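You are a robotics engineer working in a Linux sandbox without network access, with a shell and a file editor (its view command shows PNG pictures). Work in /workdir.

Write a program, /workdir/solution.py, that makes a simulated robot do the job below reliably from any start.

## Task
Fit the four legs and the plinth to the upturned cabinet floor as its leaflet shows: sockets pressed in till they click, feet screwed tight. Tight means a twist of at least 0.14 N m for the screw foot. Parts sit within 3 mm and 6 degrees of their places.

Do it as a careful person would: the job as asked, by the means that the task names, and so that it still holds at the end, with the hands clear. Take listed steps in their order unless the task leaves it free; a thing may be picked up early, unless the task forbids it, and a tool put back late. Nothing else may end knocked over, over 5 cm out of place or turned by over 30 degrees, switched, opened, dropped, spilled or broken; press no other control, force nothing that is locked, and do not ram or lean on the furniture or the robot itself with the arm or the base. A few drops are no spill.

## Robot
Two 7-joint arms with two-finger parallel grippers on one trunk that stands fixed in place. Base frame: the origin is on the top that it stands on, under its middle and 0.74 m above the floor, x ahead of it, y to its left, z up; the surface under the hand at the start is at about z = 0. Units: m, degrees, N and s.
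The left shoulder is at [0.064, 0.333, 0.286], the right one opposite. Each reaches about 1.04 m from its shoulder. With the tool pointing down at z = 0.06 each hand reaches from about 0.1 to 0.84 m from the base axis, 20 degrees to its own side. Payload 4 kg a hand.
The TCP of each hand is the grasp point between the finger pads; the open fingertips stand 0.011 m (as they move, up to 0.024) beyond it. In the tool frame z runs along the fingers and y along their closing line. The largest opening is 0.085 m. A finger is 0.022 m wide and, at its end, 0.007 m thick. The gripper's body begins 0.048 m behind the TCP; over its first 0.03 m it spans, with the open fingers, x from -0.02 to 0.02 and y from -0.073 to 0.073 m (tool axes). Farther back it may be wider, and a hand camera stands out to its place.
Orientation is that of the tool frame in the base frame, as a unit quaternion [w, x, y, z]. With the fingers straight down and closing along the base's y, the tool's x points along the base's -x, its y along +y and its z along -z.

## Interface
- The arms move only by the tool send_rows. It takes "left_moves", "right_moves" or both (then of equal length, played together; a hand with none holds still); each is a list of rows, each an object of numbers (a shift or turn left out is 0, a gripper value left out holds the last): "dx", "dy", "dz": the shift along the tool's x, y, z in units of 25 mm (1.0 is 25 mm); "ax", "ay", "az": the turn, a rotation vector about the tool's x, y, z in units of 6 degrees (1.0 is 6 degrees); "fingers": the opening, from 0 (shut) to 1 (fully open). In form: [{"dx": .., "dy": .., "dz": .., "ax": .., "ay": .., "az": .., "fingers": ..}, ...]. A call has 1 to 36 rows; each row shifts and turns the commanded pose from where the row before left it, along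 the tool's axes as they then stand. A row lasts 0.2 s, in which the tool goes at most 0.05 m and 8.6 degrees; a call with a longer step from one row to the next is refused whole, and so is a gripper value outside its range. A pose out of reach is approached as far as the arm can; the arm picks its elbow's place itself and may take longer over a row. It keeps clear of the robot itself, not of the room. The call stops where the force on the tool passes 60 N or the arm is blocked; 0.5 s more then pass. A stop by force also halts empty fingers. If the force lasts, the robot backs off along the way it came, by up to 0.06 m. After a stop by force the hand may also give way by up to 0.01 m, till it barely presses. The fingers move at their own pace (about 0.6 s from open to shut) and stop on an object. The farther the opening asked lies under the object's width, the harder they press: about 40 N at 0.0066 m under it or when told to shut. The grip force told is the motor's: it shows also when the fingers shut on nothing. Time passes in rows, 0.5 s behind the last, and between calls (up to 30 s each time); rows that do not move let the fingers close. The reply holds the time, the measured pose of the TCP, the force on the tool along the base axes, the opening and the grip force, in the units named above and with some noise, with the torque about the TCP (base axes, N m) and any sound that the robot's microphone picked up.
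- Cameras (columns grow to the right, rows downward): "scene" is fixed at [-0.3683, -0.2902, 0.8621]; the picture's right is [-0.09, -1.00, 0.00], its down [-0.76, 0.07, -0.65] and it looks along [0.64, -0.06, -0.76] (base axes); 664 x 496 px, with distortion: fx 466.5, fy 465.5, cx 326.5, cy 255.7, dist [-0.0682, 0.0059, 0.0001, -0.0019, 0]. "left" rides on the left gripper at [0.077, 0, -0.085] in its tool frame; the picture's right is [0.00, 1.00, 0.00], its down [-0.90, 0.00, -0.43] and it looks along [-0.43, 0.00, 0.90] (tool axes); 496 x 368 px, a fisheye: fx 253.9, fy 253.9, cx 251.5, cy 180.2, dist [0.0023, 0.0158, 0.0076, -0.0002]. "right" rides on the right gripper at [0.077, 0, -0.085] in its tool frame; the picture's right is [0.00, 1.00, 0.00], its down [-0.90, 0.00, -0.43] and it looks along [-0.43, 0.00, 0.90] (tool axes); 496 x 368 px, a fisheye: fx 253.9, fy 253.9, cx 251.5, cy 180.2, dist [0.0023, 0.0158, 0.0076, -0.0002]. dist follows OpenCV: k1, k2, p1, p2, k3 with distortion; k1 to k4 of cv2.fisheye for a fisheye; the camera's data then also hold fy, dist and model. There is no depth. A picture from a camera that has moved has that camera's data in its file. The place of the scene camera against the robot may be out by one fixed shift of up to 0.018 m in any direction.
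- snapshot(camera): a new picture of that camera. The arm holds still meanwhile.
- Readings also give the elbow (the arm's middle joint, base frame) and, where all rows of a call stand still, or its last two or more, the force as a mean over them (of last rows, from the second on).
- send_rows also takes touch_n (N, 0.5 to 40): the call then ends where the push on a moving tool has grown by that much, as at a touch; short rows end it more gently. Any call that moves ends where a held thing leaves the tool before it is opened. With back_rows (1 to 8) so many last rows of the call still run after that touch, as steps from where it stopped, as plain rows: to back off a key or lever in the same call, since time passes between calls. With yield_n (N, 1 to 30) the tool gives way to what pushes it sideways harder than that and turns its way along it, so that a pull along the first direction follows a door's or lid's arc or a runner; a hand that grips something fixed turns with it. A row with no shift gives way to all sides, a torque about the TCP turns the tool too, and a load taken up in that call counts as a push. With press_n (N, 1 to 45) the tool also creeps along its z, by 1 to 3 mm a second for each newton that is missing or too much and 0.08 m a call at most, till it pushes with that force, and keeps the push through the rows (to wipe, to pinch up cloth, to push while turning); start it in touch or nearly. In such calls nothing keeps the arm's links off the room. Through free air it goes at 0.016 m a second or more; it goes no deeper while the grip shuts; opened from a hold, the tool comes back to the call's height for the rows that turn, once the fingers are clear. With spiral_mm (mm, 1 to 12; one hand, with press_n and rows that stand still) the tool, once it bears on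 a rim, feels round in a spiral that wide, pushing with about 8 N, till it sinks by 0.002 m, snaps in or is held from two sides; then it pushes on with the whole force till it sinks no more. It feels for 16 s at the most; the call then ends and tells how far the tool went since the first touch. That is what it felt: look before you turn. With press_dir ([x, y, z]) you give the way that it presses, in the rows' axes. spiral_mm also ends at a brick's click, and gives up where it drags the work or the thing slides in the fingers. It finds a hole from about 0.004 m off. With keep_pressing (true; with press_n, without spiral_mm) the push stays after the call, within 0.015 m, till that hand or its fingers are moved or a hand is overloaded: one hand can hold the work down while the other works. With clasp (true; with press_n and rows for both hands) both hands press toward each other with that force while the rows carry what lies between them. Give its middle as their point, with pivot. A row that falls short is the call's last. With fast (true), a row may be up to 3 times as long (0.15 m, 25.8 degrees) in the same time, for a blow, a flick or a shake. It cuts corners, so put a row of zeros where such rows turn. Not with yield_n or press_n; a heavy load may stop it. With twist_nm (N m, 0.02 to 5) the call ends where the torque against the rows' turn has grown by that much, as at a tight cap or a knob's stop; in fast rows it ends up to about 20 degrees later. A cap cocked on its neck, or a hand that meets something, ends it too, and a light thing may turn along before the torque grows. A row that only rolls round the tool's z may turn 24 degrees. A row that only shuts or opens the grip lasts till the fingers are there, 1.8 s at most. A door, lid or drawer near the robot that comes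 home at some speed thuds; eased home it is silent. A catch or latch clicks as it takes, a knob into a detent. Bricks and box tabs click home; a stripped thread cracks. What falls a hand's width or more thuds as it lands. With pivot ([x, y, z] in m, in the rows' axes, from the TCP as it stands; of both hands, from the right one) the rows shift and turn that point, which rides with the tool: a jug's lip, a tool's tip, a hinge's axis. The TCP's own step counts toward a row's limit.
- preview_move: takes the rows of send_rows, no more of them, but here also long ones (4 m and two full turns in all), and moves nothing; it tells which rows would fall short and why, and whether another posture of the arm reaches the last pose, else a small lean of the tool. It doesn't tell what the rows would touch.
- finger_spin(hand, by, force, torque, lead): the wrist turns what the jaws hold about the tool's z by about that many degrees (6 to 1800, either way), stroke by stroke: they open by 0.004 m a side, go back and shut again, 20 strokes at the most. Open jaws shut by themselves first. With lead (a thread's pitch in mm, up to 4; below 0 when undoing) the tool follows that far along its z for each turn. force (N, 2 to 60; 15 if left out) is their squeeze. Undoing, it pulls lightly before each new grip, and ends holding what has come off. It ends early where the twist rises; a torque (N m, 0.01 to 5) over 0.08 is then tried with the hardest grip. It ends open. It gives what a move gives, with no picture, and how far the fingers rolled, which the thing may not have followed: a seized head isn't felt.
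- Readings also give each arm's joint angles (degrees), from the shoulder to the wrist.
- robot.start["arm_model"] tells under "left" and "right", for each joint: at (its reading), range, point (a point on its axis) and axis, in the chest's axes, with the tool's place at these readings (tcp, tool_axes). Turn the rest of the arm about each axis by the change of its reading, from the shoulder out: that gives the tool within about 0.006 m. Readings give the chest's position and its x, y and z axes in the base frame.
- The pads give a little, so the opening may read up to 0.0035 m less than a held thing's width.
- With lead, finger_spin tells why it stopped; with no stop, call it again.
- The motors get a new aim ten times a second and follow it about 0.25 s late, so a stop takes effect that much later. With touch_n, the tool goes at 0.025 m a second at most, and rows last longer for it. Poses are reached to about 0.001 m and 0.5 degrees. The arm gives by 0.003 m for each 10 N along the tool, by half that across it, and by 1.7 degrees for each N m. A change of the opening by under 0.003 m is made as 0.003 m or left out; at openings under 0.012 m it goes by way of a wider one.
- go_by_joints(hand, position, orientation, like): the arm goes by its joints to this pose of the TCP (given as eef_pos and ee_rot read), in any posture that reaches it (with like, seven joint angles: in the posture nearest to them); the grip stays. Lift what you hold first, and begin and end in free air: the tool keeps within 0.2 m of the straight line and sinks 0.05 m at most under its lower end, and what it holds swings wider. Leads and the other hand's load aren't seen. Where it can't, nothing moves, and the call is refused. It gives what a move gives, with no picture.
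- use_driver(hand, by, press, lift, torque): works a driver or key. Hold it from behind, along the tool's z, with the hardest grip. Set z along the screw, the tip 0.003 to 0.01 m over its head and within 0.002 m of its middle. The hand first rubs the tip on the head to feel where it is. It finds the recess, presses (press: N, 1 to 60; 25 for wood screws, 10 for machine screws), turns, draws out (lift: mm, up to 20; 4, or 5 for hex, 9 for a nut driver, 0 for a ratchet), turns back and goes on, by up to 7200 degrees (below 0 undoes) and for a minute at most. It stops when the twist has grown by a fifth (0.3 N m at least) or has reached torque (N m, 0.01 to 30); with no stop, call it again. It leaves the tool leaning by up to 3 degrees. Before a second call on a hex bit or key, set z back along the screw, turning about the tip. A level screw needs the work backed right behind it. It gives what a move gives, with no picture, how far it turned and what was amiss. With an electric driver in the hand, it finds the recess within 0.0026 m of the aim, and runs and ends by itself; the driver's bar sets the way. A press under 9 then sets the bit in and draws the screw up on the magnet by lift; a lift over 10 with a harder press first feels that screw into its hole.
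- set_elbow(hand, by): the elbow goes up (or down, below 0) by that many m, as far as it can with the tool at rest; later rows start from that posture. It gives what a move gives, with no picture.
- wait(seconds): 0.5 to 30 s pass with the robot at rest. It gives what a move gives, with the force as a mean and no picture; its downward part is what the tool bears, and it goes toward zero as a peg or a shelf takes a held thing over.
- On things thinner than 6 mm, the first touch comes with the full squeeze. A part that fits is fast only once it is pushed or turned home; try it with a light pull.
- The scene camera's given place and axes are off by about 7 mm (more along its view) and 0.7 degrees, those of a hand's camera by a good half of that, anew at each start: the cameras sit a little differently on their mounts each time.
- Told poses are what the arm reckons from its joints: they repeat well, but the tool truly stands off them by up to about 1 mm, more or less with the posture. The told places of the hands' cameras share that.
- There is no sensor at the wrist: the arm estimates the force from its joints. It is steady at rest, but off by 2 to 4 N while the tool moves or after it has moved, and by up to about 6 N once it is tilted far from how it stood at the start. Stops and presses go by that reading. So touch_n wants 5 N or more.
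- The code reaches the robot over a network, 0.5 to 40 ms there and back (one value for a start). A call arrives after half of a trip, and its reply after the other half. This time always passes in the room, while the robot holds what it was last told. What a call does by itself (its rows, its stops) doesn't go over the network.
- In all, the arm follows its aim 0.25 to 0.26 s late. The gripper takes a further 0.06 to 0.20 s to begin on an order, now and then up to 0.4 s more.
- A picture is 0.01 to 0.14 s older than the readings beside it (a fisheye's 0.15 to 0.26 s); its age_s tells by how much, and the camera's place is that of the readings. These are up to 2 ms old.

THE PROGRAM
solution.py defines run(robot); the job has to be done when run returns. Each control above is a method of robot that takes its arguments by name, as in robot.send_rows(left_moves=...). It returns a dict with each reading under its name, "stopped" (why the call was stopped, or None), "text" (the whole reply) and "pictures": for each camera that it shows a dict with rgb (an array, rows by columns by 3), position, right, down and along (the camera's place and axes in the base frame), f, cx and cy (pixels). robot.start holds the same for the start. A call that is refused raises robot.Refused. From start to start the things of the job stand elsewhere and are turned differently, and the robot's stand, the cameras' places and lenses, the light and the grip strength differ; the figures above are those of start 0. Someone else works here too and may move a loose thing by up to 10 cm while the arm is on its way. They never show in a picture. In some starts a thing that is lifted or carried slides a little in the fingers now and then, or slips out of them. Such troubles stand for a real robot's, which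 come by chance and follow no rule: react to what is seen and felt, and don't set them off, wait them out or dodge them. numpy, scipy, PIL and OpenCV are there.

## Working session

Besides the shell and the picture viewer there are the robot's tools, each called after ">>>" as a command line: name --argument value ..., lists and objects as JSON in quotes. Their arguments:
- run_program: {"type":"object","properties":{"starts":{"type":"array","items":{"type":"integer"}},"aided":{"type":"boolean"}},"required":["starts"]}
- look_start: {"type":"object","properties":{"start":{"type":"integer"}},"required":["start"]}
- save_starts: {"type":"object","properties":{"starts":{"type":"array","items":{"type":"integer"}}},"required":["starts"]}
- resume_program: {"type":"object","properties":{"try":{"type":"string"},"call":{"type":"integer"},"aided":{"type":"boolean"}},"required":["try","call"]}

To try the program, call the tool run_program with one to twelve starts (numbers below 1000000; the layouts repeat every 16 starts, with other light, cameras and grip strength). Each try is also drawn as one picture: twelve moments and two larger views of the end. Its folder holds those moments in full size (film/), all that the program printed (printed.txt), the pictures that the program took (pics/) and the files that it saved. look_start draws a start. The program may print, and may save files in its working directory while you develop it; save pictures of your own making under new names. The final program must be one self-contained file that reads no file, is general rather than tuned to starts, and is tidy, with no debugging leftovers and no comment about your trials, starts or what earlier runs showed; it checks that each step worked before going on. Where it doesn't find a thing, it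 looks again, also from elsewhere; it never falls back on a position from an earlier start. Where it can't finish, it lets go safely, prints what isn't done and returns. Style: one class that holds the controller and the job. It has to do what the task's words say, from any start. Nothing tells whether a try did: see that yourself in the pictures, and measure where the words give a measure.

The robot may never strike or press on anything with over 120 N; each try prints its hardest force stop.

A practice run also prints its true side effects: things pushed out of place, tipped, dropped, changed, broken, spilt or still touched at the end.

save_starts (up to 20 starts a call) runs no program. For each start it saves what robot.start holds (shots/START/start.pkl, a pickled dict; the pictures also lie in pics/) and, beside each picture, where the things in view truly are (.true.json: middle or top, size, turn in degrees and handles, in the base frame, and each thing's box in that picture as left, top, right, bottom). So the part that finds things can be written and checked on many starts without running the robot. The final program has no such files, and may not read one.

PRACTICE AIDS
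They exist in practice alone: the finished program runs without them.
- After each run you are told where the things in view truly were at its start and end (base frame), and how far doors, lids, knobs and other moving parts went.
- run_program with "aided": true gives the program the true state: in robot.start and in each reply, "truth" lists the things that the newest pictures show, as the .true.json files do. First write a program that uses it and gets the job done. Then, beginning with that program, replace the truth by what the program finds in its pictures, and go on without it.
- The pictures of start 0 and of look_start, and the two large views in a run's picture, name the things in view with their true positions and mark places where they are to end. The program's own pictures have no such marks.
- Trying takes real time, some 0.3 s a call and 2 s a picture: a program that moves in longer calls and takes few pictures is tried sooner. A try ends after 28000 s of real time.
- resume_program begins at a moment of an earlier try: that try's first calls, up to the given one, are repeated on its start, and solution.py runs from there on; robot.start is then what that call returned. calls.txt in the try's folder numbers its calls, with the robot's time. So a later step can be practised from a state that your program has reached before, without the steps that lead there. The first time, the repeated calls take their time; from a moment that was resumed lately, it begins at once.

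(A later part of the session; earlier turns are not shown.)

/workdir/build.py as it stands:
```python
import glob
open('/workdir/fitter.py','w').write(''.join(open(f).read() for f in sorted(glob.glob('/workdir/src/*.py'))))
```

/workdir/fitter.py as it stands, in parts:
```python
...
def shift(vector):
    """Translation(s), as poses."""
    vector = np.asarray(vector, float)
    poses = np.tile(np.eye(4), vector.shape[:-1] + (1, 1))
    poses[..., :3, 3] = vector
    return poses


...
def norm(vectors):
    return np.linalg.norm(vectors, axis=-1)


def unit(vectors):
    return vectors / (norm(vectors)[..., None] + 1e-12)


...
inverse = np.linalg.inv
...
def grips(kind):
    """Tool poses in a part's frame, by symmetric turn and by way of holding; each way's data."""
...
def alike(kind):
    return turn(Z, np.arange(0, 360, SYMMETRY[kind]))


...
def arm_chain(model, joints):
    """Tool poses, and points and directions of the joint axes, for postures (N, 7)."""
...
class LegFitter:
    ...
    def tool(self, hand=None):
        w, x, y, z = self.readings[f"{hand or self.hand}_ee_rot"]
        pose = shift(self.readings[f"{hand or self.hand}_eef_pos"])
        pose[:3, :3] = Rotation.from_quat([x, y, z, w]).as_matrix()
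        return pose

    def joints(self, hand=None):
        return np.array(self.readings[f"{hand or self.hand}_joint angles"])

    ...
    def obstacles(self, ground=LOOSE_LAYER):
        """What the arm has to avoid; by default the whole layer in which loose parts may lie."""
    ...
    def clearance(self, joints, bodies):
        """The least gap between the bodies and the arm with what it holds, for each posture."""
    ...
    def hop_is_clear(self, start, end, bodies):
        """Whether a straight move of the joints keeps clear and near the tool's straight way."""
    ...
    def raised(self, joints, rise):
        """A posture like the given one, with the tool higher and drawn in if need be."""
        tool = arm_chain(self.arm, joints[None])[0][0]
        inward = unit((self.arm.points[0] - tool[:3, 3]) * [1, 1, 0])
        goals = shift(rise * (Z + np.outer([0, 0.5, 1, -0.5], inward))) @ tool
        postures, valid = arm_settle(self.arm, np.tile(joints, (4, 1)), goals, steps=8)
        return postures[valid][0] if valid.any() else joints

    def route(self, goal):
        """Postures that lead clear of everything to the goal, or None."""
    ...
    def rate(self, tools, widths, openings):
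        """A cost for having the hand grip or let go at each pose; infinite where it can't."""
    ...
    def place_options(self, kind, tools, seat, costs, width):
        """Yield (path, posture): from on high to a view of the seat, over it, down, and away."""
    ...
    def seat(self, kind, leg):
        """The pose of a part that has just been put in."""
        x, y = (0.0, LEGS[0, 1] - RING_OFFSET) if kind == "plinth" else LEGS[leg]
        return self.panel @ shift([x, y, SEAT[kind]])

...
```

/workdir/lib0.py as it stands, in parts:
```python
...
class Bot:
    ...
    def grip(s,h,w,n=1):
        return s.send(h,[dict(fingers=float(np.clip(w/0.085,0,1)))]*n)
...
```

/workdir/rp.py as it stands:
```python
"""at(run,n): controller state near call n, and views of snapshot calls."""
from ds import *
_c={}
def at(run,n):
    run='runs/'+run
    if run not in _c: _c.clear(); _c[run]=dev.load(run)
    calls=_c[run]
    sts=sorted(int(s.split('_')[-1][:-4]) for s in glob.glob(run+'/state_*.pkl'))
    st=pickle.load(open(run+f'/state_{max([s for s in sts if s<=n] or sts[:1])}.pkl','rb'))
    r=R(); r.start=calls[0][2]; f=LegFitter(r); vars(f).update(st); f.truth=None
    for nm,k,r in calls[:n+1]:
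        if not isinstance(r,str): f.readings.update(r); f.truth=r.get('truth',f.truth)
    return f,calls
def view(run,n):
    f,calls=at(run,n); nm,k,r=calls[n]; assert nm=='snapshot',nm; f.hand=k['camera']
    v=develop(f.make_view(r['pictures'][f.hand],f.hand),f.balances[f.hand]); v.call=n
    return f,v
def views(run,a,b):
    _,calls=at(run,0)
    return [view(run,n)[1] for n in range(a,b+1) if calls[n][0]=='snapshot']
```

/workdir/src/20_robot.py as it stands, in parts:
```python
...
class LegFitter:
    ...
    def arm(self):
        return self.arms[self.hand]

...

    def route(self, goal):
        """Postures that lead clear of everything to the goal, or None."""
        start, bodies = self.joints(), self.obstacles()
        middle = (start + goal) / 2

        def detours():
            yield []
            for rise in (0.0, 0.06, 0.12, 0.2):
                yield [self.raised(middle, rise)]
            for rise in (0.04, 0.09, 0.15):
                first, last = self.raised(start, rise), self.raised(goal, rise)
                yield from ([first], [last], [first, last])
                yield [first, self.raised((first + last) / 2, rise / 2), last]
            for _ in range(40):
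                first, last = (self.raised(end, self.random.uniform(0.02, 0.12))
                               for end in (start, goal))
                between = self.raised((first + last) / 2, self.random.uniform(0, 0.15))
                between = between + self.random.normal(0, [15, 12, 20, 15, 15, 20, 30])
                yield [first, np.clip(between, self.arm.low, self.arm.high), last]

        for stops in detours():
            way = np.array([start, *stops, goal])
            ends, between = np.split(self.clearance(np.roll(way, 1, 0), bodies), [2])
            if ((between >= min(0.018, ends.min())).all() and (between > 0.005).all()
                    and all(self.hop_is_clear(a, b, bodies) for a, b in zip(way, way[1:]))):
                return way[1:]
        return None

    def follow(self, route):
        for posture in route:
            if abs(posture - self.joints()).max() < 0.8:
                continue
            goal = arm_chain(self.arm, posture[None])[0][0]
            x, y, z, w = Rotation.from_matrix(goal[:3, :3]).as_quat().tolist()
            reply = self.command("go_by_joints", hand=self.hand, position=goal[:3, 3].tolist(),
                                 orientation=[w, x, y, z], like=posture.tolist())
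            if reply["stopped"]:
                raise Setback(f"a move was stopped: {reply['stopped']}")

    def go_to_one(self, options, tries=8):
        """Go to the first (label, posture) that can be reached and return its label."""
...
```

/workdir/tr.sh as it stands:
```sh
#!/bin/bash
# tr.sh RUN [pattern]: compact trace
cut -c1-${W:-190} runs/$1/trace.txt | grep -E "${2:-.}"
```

```bash
cd /workdir && for s in 2 4 7 1 5; do echo == $s; awk '/fit plinth/{p=1} /fit foot/{p=0} p' runs/014_start$s/trace.txt | cut -c1-250 | sed 's/the force on the tool changed by as much as w/TOUCH/; s/the commanded pose is now the me//' | head -$([ $s = 1 ] && echo 24 || echo 15); done
```

```text
== 2
  449 #277  fit plinth 0 
  453 #279   grasp plinth<[514.2, -249.3, 8.6] tilt0.0 yaw-44.9> grip(lean -0 h68 o38) right
  454 #281    confirm ->  q[0.72] err[ 1.1 -0.2 -0.8] tilt 0.2/0 yaw 0.1
  459 #284    advance 10 -> 0.001032 F[0.3, 0.4, 0.2] M[-0.03, -0.06, 0.27] w37.5 z78.2 
  470 #292   measure_grip view ->  q[0.86] moved [ 0.  -0.  -0.3] rot [ 0.3 -0.3 -0.1] err[ 1.3 -0.6 -0. ] tilt 0.6/0 yaw 0.4
  470 #292   mouth_offset [-0.6  0.7  0. ]q[0.73]
  476 #296   advance -> 0.04368 F[0.0, 1.1, -1.9] M[-0.15, -0.09, 0.15] w12.1 z137.2 TOUCH
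  498 #297   press 12 -> the right tool went since the first touch: [0.0019, -0.0029, -0.0017] F[-2.6, 2.0, 5.1] M[0.04, 0.07, 1.06] w12.4 z94.2 
  513 #313   sits -> True q[0.56 0.64] err[ 0.2  0.6 -1.2] tilt 0.3/0 yaw -0.3 off[ 0.5 -1.   0. ]
== 4
  453 #281  fit plinth 0 
  458 #283   grasp plinth<[515.3, -250.5, 8.4] tilt0.0 yaw-45.3> grip(lean -0 h68 o38) right
  459 #285    confirm ->  q[0.71] err[ 2.  -0.5 -2. ] tilt 0.3/0 yaw -0.3
  465 #288    advance 10 -> 0.0006185 F[0.9, 0.2, 0.2] M[-0.11, 0.09, 0.12] w37.6 z76.1 
  476 #296   measure_grip view ->  q[0.92] moved [ 0.  -0.4 -1.4] rot [0.9 0.8 0.2] err[ 0.6 -0.3  0.6] tilt 1.3/1 yaw -0.6
  476 #296   mouth_offset [-0.1 -0.4  0. ]q[0.8]
  483 #300   advance -> 0.01731 F[0.8, -0.5, -4.3] M[0.0, -0.01, 0.09] w12.1 z108.6 TOUCH
  487 #305   sits -> True q[0.53] err[ 1.2 -1.4 -0.5] tilt 1.8/0 yaw -0.3 off[-0.2  0.1  1.6]
== 7
  576 #344  fit plinth 0 
  582 #347   grasp plinth<[512.9, -248.9, 9.2] tilt0.1 yaw-44.4> grip(lean 10 h68 o38) right
  583 #349    confirm ->  q[0.79] err[ 0.4  0.8 -0.5] tilt 0.1/0 yaw 0.7
  589 #352    advance 10 -> 0.0005435 F[-0.1, 1.2, 0.1] M[-0.23, 0.11, 0.14] w37.7 z77.1 
  601 #360   measure_grip view ->  q[0.91] moved [-0.9  1.6 -1.4] rot [-1.2  0.3 -0.7] err[-2.  -0.2  1.2] tilt 0.8/1 yaw 0.1
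  601 #360   mouth_offset [-1.7 -0.2 -0. ]q[0.6]
  606 #364   advance -> 0.05995 F[-2.2, -1.6, -1.6] M[0.27, -0.38, 0.37] w11.9 z152.2 TOUCH
  622 #365   press 12 -> the right tool went since the first touch: [-0.001, 0.004, -0.0153] | stopped in row 5 (right hand): it sank and bears again, or is held from two sides; asured one F[-1.6, 0.3, -3.7] M[-0.01, -
  622 #365   recover 
  626 #370   measure_grip view ->  q[0.9] moved [ 0.2  0.2 -0.6] rot [-0.   1.6 -0.2] err[-1.9 -0.6  2.3] tilt 1.5/2 yaw 0.8
  626 #370   mouth_offset [-0.9 -0.2  0. ]q[0.72]
  632 #374   advance -> 0.04485 F[-1.7, 0.1, -1.4] M[0.03, -0.16, 0.23] w11.9 z136.4 TOUCH
  654 #375   press 12 -> the right tool went since the first touch: [-0.0014, 0.0021, -0.0015] F[-5.7, -0.5, 6.9] M[0.24, -0.05, 0.97] w12.5 z94.2 
  658 #380   sits -> True q[0.61] err[-0.   0.1 -1.2] tilt 0.6/0 yaw 1.1 off[-0.7  1.2 -0.3]
== 1
  467 #295  fit plinth 0 
  470 #297   grasp plinth<[513.5, -248.9, 8.7] tilt0.1 yaw-44.7> grip(lean -0 h68 o38) right
  472 #299    confirm ->  q[0.65] err[ 1.  -0.2 -1.4] tilt 0.6/0 yaw 0.3
  477 #302    advance 10 -> 0.0004183 F[-0.6, 3.0, 2.5] M[-0.36, 0.05, 0.14] w37.6 z76.7 
  488 #310   measure_grip view ->  q[0.78] moved [-0.2 -0.1  0.4] rot [-0.4  0.3 -0.4] err[ 1.6 -0.8  4.7] tilt 0.7/1 yaw -0.0
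  488 #310   mouth_offset [0.5 1.9 0. ]q[0.79]
  493 #314   advance -> 0.06262 F[-2.4, 0.4, -1.8] M[0.01, -0.44, -0.01] w12.0 z157.1 TOUCH
  506 #315   press 12 -> the right tool went since the first touch: [0.0013, -0.0057, -0.0119] | stopped in row 5 (right hand): it sank and bears again, or is held from two sides; asured one F[-1.4, -1.2, 0.4] M[-0.2, 
  506 #315   recover 
  512 #321   measure_grip view ->  q[0.79] moved [ 0.2 -0.1 -0.4] rot [0.1 5.9 0.1] err[ 2.2 -1.4  4.4] tilt 5.7/6 yaw 0.3
  512 #321   mouth_offset [0.5 2.1 0. ]q[0.74]
  518 #325   advance -> 0.05485 F[-0.8, 2.4, -1.5] M[-0.32, -0.22, 0.27] w12.0 z148.6 TOUCH
  522 #326   press 12 -> the right tool went since the first touch: [-0.0048, 0.0043, -0.0142] | heard: pop | stopped in row 5 (right hand): it sank and bears again, or is held from two sides;  F[-1.9, 2.6, -0.8] M[-0.
  522 #326   recover 
  527 #331   measure_grip view ->  q[0.83] moved [0.1 0.  0.3] rot [-0.1  3.1  0.1] err[ 2.2 -1.8  3.9] tilt 2.8/4 yaw 0.1
  527 #331   mouth_offset [0.6 1.9 0. ]q[0.75]
  533 #335   advance -> 0.04353 F[-0.8, 2.4, 0.5] M[-0.1, 0.0, -0.09] w12.0 z137.5 TOUCH
  550 #336   press 12 -> the right tool went since the first touch: [-0.0008, 0.0014, -0.0017] F[-0.5, 0.5, 6.9] M[0.3, -0.16, 0.03] w12.0 z136.0 
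  550 #336   recover 
  551 #337   put_down 
  559 #339    advance 6 -> 0.02683 F[0.3, 2.0, 0.4] M[-0.41, 0.05, 0.1] w12.0 z79.8 TOUCH
  564 #344   grasp plinth<[346.1, -607.1, 11.3] tilt0.5 yaw-80.0> grip(lean -0 h68 o38) right
  566 #346    !! confirm the plinth is not where it was q [0.42]
  566 #346   recover 
== 5
  502 #309  fit plinth 0 
  504 #310   grasp plinth<[584.9, -173.2, 8.3] tilt0.1 yaw135.5> grip(lean 10 h68 o38) right
  505 #312    confirm ->  q[0.69] err[-0.9 -0.5 -1.2] tilt 0.5/0 yaw 0.5
  510 #315    advance 10 -> 0.00114 F[-2.3, -1.2, 1.8] M[0.28, -0.16, 0.2] w37.6 z76.7 
  531 #325   measure_grip view ->  q[0.88] moved [ 0.5 -0.5 -0.4] rot [1.  0.7 0.1] err[ 0.6 -0.1 -0.2] tilt 1.3/0 yaw 0.0
  531 #325   mouth_offset [1.6 0.6 0. ]q[0.74]
  537 #329   advance -> 0.0447 F[-1.6, -1.0, -2.4] M[0.23, -0.15, -0.07] w12.0 z137.2 TOUCH
  542 #330   press 12 -> the right tool went since the first touch: [-0.005, 0.0003, -0.0102] | stopped in row 5 (right hand): it sank and bears again, or is held from two sides; asured one F[-2.0, -1.9, -2.9] M[0.41, 
  542 #330   recover 
  547 #335   measure_grip view ->  q[0.69] moved [1.3 2.  1.7] rot [-3.1 -2.1 -0.6] err[-0.8  3.  -2. ] tilt 3.8/8 yaw 0.2
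  547 #335   mouth_offset [1.4 0.9 0. ]q[0.68]
  553 #339   advance -> 0.04655 F[-3.4, 1.0, 0.6] M[0.57, 0.06, 0.33] w12.0 z142.1 TOUCH
  563 #340   press 12 -> the right tool went since the first touch: [-0.0007, 0.0031, -0.0302] | stopped in row 5 (right hand): it sank and bears again, or is held from two sides; asured one F[-0.9, 0.1, -0.7] M[0.26, 
  587 #365   sits -> False q[0.34 0.62] err[ 0.2 -0.  -0.8] tilt 0.7/0 yaw 0.4 off[ 3.4  0.9 -0.2]
```

```bash
cd /workdir && ./tr.sh 014_start0 | tail -32 | head -16; python3 - <<'E'
from rp import *
f,calls=at('014_start0',0)
for n,(nm,k,r) in enumerate(calls):
    if n>160 and n<180:
        g=at('014_start0',n)[0]; print(n,nm,r[:40] if isinstance(r,str) else '',g.joints('right').round(),g.tool('right')[:3,3].round(3))
print(f.arms['right'].low,f.arms['right'].high)
E
```

```text
  245 #130   measure_grip view ->  q[0.62 0.28] moved [-0.4  0.6 -0.1] rot [1.6 0.9 0.8] err[ 1.3 -0.8 -0.1] tilt 1.9/0 yaw -0.3
  245 #130   mouth_offset [-0.2 -0.   0. ]q[]
  251 #134   advance -> 0.007069 F[-2.0, -2.4, -0.8] M[0.1, -0.16, -0.22] w36.0 z63.0 the force on the tool changed by as much as w
  253 #135   press 45 2 -> heard: snap F[-11.5, 2.6, 44.0] M[-0.09, 0.48, -0.33] w36.0 z56.5 
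  258 #140   sits -> True q[0.81] err[ 1.2 -0.8 -0.9] tilt 0.4/0 yaw 0.1 off[-0.1 -0.8 -0.6]
  258 #140  fit socket 3 
  264 #142   grasp socket<[613.3, -756.8, 0.3] tilt0.6 yaw19.0> grip(lean -0 h40 o53) right
  265 #144    confirm ->  q[0.78] err[-0.1 -0.1 -0.2] tilt 0.8/0 yaw 0.3
  271 #147    advance 10 -> 0.0005583 F[0.6, -1.3, 0.5] M[-0.03, 0.15, 0.11] w53.1 z40.7 
  287 #154   measure_grip view ->  q[0.7  0.31] moved [-0.8  0.6  0.3] rot [ 0.7 -1.9  0.1] err[-0.3 -1.5  0.1] tilt 2.1/1 yaw 0.2
  287 #154   mouth_offset [ 0.5 -0.3  0. ]q[]
  292 #158   advance -> 0.01103 F[-1.1, -1.0, 0.0] M[-0.09, 0.06, 0.13] w36.0 z67.5 the force on the tool changed by as much as w
  295 #159   press 45 2 -> heard: snap F[-9.1, -4.9, 44.7] M[-0.06, 0.3, 0.11] w36.0 z56.9 
  300 #164   sits -> True q[0.86] err[ 0.3 -0.4 -0.8] tilt 0.9/0 yaw -0.0 off[ 0.6 -0.2 -0.5]
  300 #164  fit socket 2 
  311 #169   grasp socket<[-28.1, -145.8, 0.1] tilt1.0 yaw53.3> grip(lean -10 h43 o53) right
161 send_rows  [ 22.  24.  -0. 127.   0.  26.  23.] [ 0.369 -0.203  0.085]
162 send_rows  [ 22.  17.  -0. 124.   0.  37.  22.] [ 0.37  -0.202  0.137]
163 wait  [ 22.  17.  -0. 124.   0.  37.  23.] [ 0.37  -0.203  0.137]
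164 snapshot  [ 22.  17.  -0. 124.   0.  37.  23.] [ 0.37  -0.203  0.137]
165 send_rows  [ 22.  17.  -0. 124.   0.  37.  23.] [ 0.37  -0.203  0.137]
166 go_by_joints  [ 22.   9.  -1. 116.   0.  52.  23.] [ 0.37  -0.202  0.209]
167 go_by_joints  [ 74.  -8. -31. 135.  14.  61.  55.] [ 0.087 -0.173  0.213]
168 go_by_joints  [ 89.   4. -35. 127.   7.  59.  15.] [-0.037 -0.141  0.201]
169 go_by_joints  [ 96.  13. -32. 134.  14.  46.   5.] [-0.036 -0.141  0.138]
170 wait  [ 96.  13. -32. 134.  14.  46.   5.] [-0.036 -0.141  0.139]
171 snapshot  [ 96.  13. -32. 134.  14.  46.   5.] [-0.036 -0.141  0.139]
172 send_rows  [ 96.  13. -32. 134.  14.  46.   5.] [-0.036 -0.141  0.138]
173 send_rows  [100.  22. -27. 137.  23.  34.  -3.] [-0.036 -0.14   0.087]
174 send_rows  [107.  30. -18. 142.  33.  23. -12.] [-0.029 -0.145  0.043]
175 send_rows  [107.  30. -18. 142.  33.  23. -12.] [-0.029 -0.145  0.043]
176 send_rows  [102.  25. -24. 140.  27.  29.  -7.] [-0.029 -0.144  0.069]
177 send_rows  [ 90.  10. -35. 133.  12.  49.  11.] [-0.03  -0.144  0.154]
178 send_rows  [ 88.   7. -36. 130.   9.  53.  14.] [-0.03  -0.144  0.174]
179 send_rows  [ 86.   4. -36. 128.   7.  58.  17.] [-0.03  -0.144  0.193]
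[-169. -120. -169.   14. -167. -112. -167.] [169.  120.  169.  143.5 167.  112.  167. ]
```

```bash
cd /workdir && python3 - <<'E'
from rp import *
import time
f,calls=at('014_start0',177)
t=[t for t in f.things if t.kind=='socket' and t.leg is None][0]
G=grips('socket'); 
t.grip=SimpleNamespace(pose=inverse(f.tool())@shift([0,0,.111])@t.pose,width=.0353,opening=.053); f.held=t
seats=f.seat('socket',2)@alike('socket'); tools=seats@inverse(t.grip.pose)
costs=f.rate(tools,.0353,.053); print(costs)
B=f.obstacles(); print('start',f.joints().round(),f.clearance(f.joints()[None],B))
for i,(path,q) in zip(range(10),f.place_options('socket',tools,seats[0],costs,.0353)):
    t0=time.time(); r=f.route(q); print(q.round(),f.clearance(q[None],B),None if r is None else len(r),round(time.time()-t0,1))
s=f.joints()
for rise in (.04,.09,.15,.25): a=f.raised(s,rise); print(a.round(),f.clearance(a[None],B),f.hop_is_clear(s,a,B))
path=np.linspace(a,f.raised(q,.15),12); print(f.clearance(path,B).round(3),arm_chain(f.arm,path)[0][:,:3,3].round(2))
E
```

```text
[0.66548857 0.66548857]
start [ 90.  10. -35. 133.  12.  49.  11.] [0.02881484]
[-7. 36.  0. 86.  8. 65. 49.] [0.035] None 1.0
[ 11.  38.  30.  87. -11.  65.  65.] [0.03451229] None 1.0
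[-25.  40. -30.  85.  27.  69.  33.] [0.03415085] None 1.0
[ 26.  47.  61.  87. -32.  72.  84.] [0.0322777] None 1.0
[-4. 34.  0. 91.  8. 63. 46.] [0.035] None 1.0
[ 15.  36.  30.  92. -10.  63.  63.] [0.035] None 1.0
[-9. 39.  0. 79.  8. 68. 51.] [0.03413331] None 0.9
[-38.  50. -59.  85.  47.  80.  18.] [0.0322659] None 1.0
[  8.  41.  30.  80. -12.  68.  67.] [0.03326617] None 1.0
[-23.  37. -30.  90.  26.  67.  30.] [0.035] None 0.9
[ 86.   4. -36. 128.   7.  58.  17.] [0.02722203] True
[ 81.  -2. -38. 122.   3.  69.  24.] [0.02722203] True
[ 71.  -8. -42. 113.  -0.  81.  31.] [0.02722203] False
[ 50. -15. -51.  96.  -5. 100.  44.] [0.02722203] False
[ 0.027 -0.01  -0.032  0.021  0.035  0.035  0.035  0.035  0.035  0.035
  0.035  0.035] [[-0.03 -0.14  0.4 ]
 [ 0.02 -0.11  0.41]
 [ 0.07 -0.09  0.41]
 [ 0.13 -0.08  0.41]
 [ 0.19 -0.08  0.41]
 [ 0.25 -0.09  0.4 ]
 [ 0.31 -0.11  0.39]
 [ 0.37 -0.15  0.38]
 [ 0.42 -0.2   0.36]
 [ 0.46 -0.26  0.35]
 [ 0.49 -0.33  0.33]
 [ 0.51 -0.4   0.3 ]]
```

```bash
cd /workdir && python3 - <<'E'
s=open('src/20_robot.py').read()
old=s[s.index("    def route(self"):s.index("    def follow(")]
new='''    def route(self, goal):
        """Postures that lead clear of everything to the goal, or None.

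        A tree of hops grows from either end, first upward and then at random, till they meet.
        """
        start, bodies = self.joints(), self.obstacles()
        if self.hop_is_clear(start, goal, bodies):
            return [goal]
        margin = np.clip(self.clearance(np.array([start, goal]), bodies).min(), 0.008, 0.018)
        trees = [[start]], [[goal]]
        for attempt in range(500):
            own, other = trees[attempt % 2], trees[1 - attempt % 2]
            way = own[0]
            if attempt < 16:
                share, rise = divmod(attempt // 2, 4)
                stop = self.raised(way[0] + (other[0][0] - way[0]) * (0.5 - 0.5 * share),
                                   0.02 + 0.05 * rise)
            else:
                aim = (start + (goal - start) * self.random.uniform(-0.2, 1.2)
                       + self.random.normal(0, [30, 20, 30, 25, 25, 30, 40]))
                way = min(own, key=lambda way: norm(way[-1] - aim))
                stop = way[-1] + unit(aim - way[-1]) * self.random.uniform(10, 45)
            stop = np.clip(stop, self.arm.low, self.arm.high)
            if (self.clearance(stop[None], bodies)[0] < margin
                    or not self.hop_is_clear(way[-1], stop, bodies)):
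                continue
            own.append(way + [stop])
            for rest in [other[0], *sorted(other[1:], key=lambda way: norm(way[-1] - stop))[:2]]:
                if self.hop_is_clear(stop, rest[-1], bodies):
                    stops = own[-1] + rest[::-1]
                    return self.shortened(stops[::-1] if attempt % 2 else stops, bodies)
        return None

    def shortened(self, stops, bodies):
        """A route without its start and without the stops that can be skipped."""
        if len(stops) == 1:
            return []
        last = next(i for i in range(len(stops) - 1, 0, -1)
                    if i == 1 or self.hop_is_clear(stops[0], stops[i], bodies))
        return [stops[last], *self.shortened(stops[last:], bodies)]

'''
open('src/20_robot.py','w').write(s.replace(old,new))
E
python3 build.py; python3 - <<'E'
from rp import *
import time
f,calls=at('014_start0',177)
t=[t for t in f.things if t.kind=='socket' and t.leg is None][0]
t.grip=SimpleNamespace(pose=inverse(f.tool())@shift([0,0,.111])@t.pose,width=.0353,opening=.053); f.held=t
seats=f.seat('socket',2)@alike('socket'); tools=seats@inverse(t.grip.pose)
costs=f.rate(tools,.0353,.053)
for i,(path,q) in zip(range(6),f.place_options('socket',tools,seats[0],costs,.0353)):
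    t0=time.time(); r=f.route(q); print(None if r is None else arm_chain(f.arm,np.array(r))[0][:,:3,3].round(2).tolist(),round(time.time()-t0,1))
E
for s in 2 7; do awk '/fit foot/{p=1} p' runs/014_start$s/trace.txt | cut -c1-220 | sed 's/the force on the tool changed by as much as w/TOUCH/; s/the commanded pose is now the me//' | grep -v -E "advance 10|confirm" | head -20; done
```

```text
[[0.07, -0.15, 0.21], [0.5, -0.36, 0.36], [0.53, -0.43, 0.15]] 1.9
[[0.18, -0.23, 0.19], [0.21, -0.06, 0.24], [0.53, -0.43, 0.15]] 3.8
[[0.04, -0.17, 0.16], [0.23, -0.24, 0.15], [0.53, -0.43, 0.15]] 1.0
[[0.07, -0.17, 0.16], [0.18, -0.11, 0.18], [0.53, -0.43, 0.15]] 0.7
[[0.22, -0.32, 0.2], [0.51, -0.4, 0.15]] 1.0
[[0.01, -0.18, 0.24], [0.07, -0.14, 0.24], [0.51, -0.4, 0.15]] 1.6
  513 #313  fit foot 1 
  518 #315   grasp foot<[586.4, -522.7, 11.1] tilt0.5 yaw-118.4> grip(lean -0 h48 o72) right
  534 #327   measure_grip view ->  q[0.86] moved [-0.5  0.3  0.7] rot [-0.  -0.9 -0.8] err[ 1.  -0.7 -0.2] tilt 1.1/1 yaw 0.0
  534 #327   mouth_offset [ 1.5 -0.7  0. ]q[0.79]
  540 #331   advance -> 0.001639 F[0.3, 0.4, -0.3] M[-0.17, -0.1, 0.24] w53.3 z157.1 TOUCH
  544 #336   sits -> True q[0.76] err[ 0.4  0.1 -0.5] tilt 0.6/0 yaw -0.3 off[ 0.5  0.5 -0. ]
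  544 #336   screw foot<[289.9, -283.3, 108.0] tilt0.0 yaw-44.9> 
  546 #338    grasp foot<[289.9, -283.3, 108.0] tilt0.0 yaw-44.9> grip(lean -0 h48 o72) right
  618 #345    finger_spin fingers rolled: 1000.0 | strokes: 6 z148.6
  670 #346    finger_spin fingers rolled: 425.0 | strokes: 5 | stopped: the twist at the wrist rose to the torque asked for z145.6
  674 #351   sits -> True q[0.68] err[-0.5 -0.1 -0.2] tilt 1.1/0 yaw -0.4 off[-0.4  0.2  0.3]
  674 #351  fit foot 0 
  681 #353   grasp foot<[684.0, -609.5, 8.9] tilt0.3 yaw134.5> grip(lean -0 h48 o72) right
  698 #365   measure_grip view ->  q[0.81] moved [-0.9  0.1  0.4] rot [ 0.7 -0.9  1.2] err[-0.6 -0.4 -0.3] tilt 1.2/0 yaw -0.2
  698 #365   mouth_offset [-0.8 -0.4  0. ]q[0.69]
  704 #369   advance -> 0.0006458 F[0.4, 1.3, 3.2] M[-0.06, -0.04, 0.34] w53.6 z156.3 
  708 #374   sits -> True q[0.67] err[-0.2  0.2 -0.4] tilt 0.5/0 yaw -0.2 off[-0.5 -1.1  0.1]
  708 #374   screw foot<[481.3, -473.8, 108.0] tilt0.0 yaw-44.9> 
  711 #376    grasp foot<[481.3, -473.8, 108.0] tilt0.0 yaw-44.9> grip(lean -0 h48 o72) right
  782 #383    finger_spin fingers rolled: 920.0 | strokes: 6 z151.0
  658 #380  fit foot 1 
  665 #383   grasp foot<[328.0, -67.3, 8.8] tilt0.6 yaw-44.6> grip(lean -0 h48 o72) right
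  681 #395   measure_grip view ->  q[0.86] moved [-1.   0.6  0.7] rot [ 0.3 -1.1 -1. ] err[-0.1 -1.1 -0.2] tilt 1.3/1 yaw 0.4
  681 #395   mouth_offset [ 0. -0.  0.]q[0.16]
  687 #399   advance -> 0.01324 F[-2.1, 0.2, -0.8] M[0.15, -0.23, 0.19] w53.1 z169.6 TOUCH
  690 #400   press 12 -> the right tool went since the first touch: [0.0006, 0.0012, -0.0121] | stopped in row 5 (right hand): it sank and bears again, or is held from two sides; asured on
  694 #405   sits -> True q[0.71] err[-0.2 -0.6 -0. ] tilt 0.5/0 yaw -0.5 off[0.7 0.9 0.2]
  694 #405   screw foot<[289.1, -284.6, 108.3] tilt0.0 yaw-44.4> 
  697 #407    grasp foot<[289.1, -284.6, 108.3] tilt0.0 yaw-44.4> grip(lean -0 h48 o72) right
  764 #414    finger_spin fingers rolled: 830.0 | strokes: 6 z151.1
  828 #415    finger_spin fingers rolled: 615.0 | strokes: 6 | stopped: the twist at the wrist rose to the torque asked for z147.0
  832 #420   sits -> True q[0.72] err[-0.1 -1.1 -0.2] tilt 0.5/0 yaw -0.4 off[ 0.8  1.5 -0. ]
  832 #420  fit foot 0 
  838 #422   grasp foot<[588.1, -523.6, 10.6] tilt0.8 yaw-42.3> grip(lean -0 h48 o72) right
  854 #434   measure_grip view ->  q[0.79] moved [-1.3  0.7  0.6] rot [ 0.1 -0.3 -1.7] err[-0.2 -0.2 -0.2] tilt 0.3/0 yaw 0.4
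  854 #434   mouth_offset [-2.1 -0.4  0. ]q[0.59]
  859 #438   advance -> 0.001003 F[-2.3, -4.7, 0.3] M[0.64, -0.32, 0.13] w52.8 z157.2 
  863 #443   sits -> True q[0.66] err[-0.1 -0.5 -0.1] tilt 0.8/0 yaw -0.1 off[-2.1 -1.1  0.1]
  863 #443   screw foot<[482.0, -473.5, 108.3] tilt0.0 yaw-44.4> 
  866 #445    grasp foot<[482.0, -473.5, 108.3] tilt0.0 yaw-44.4> grip(lean -0 h48 o72) right
```

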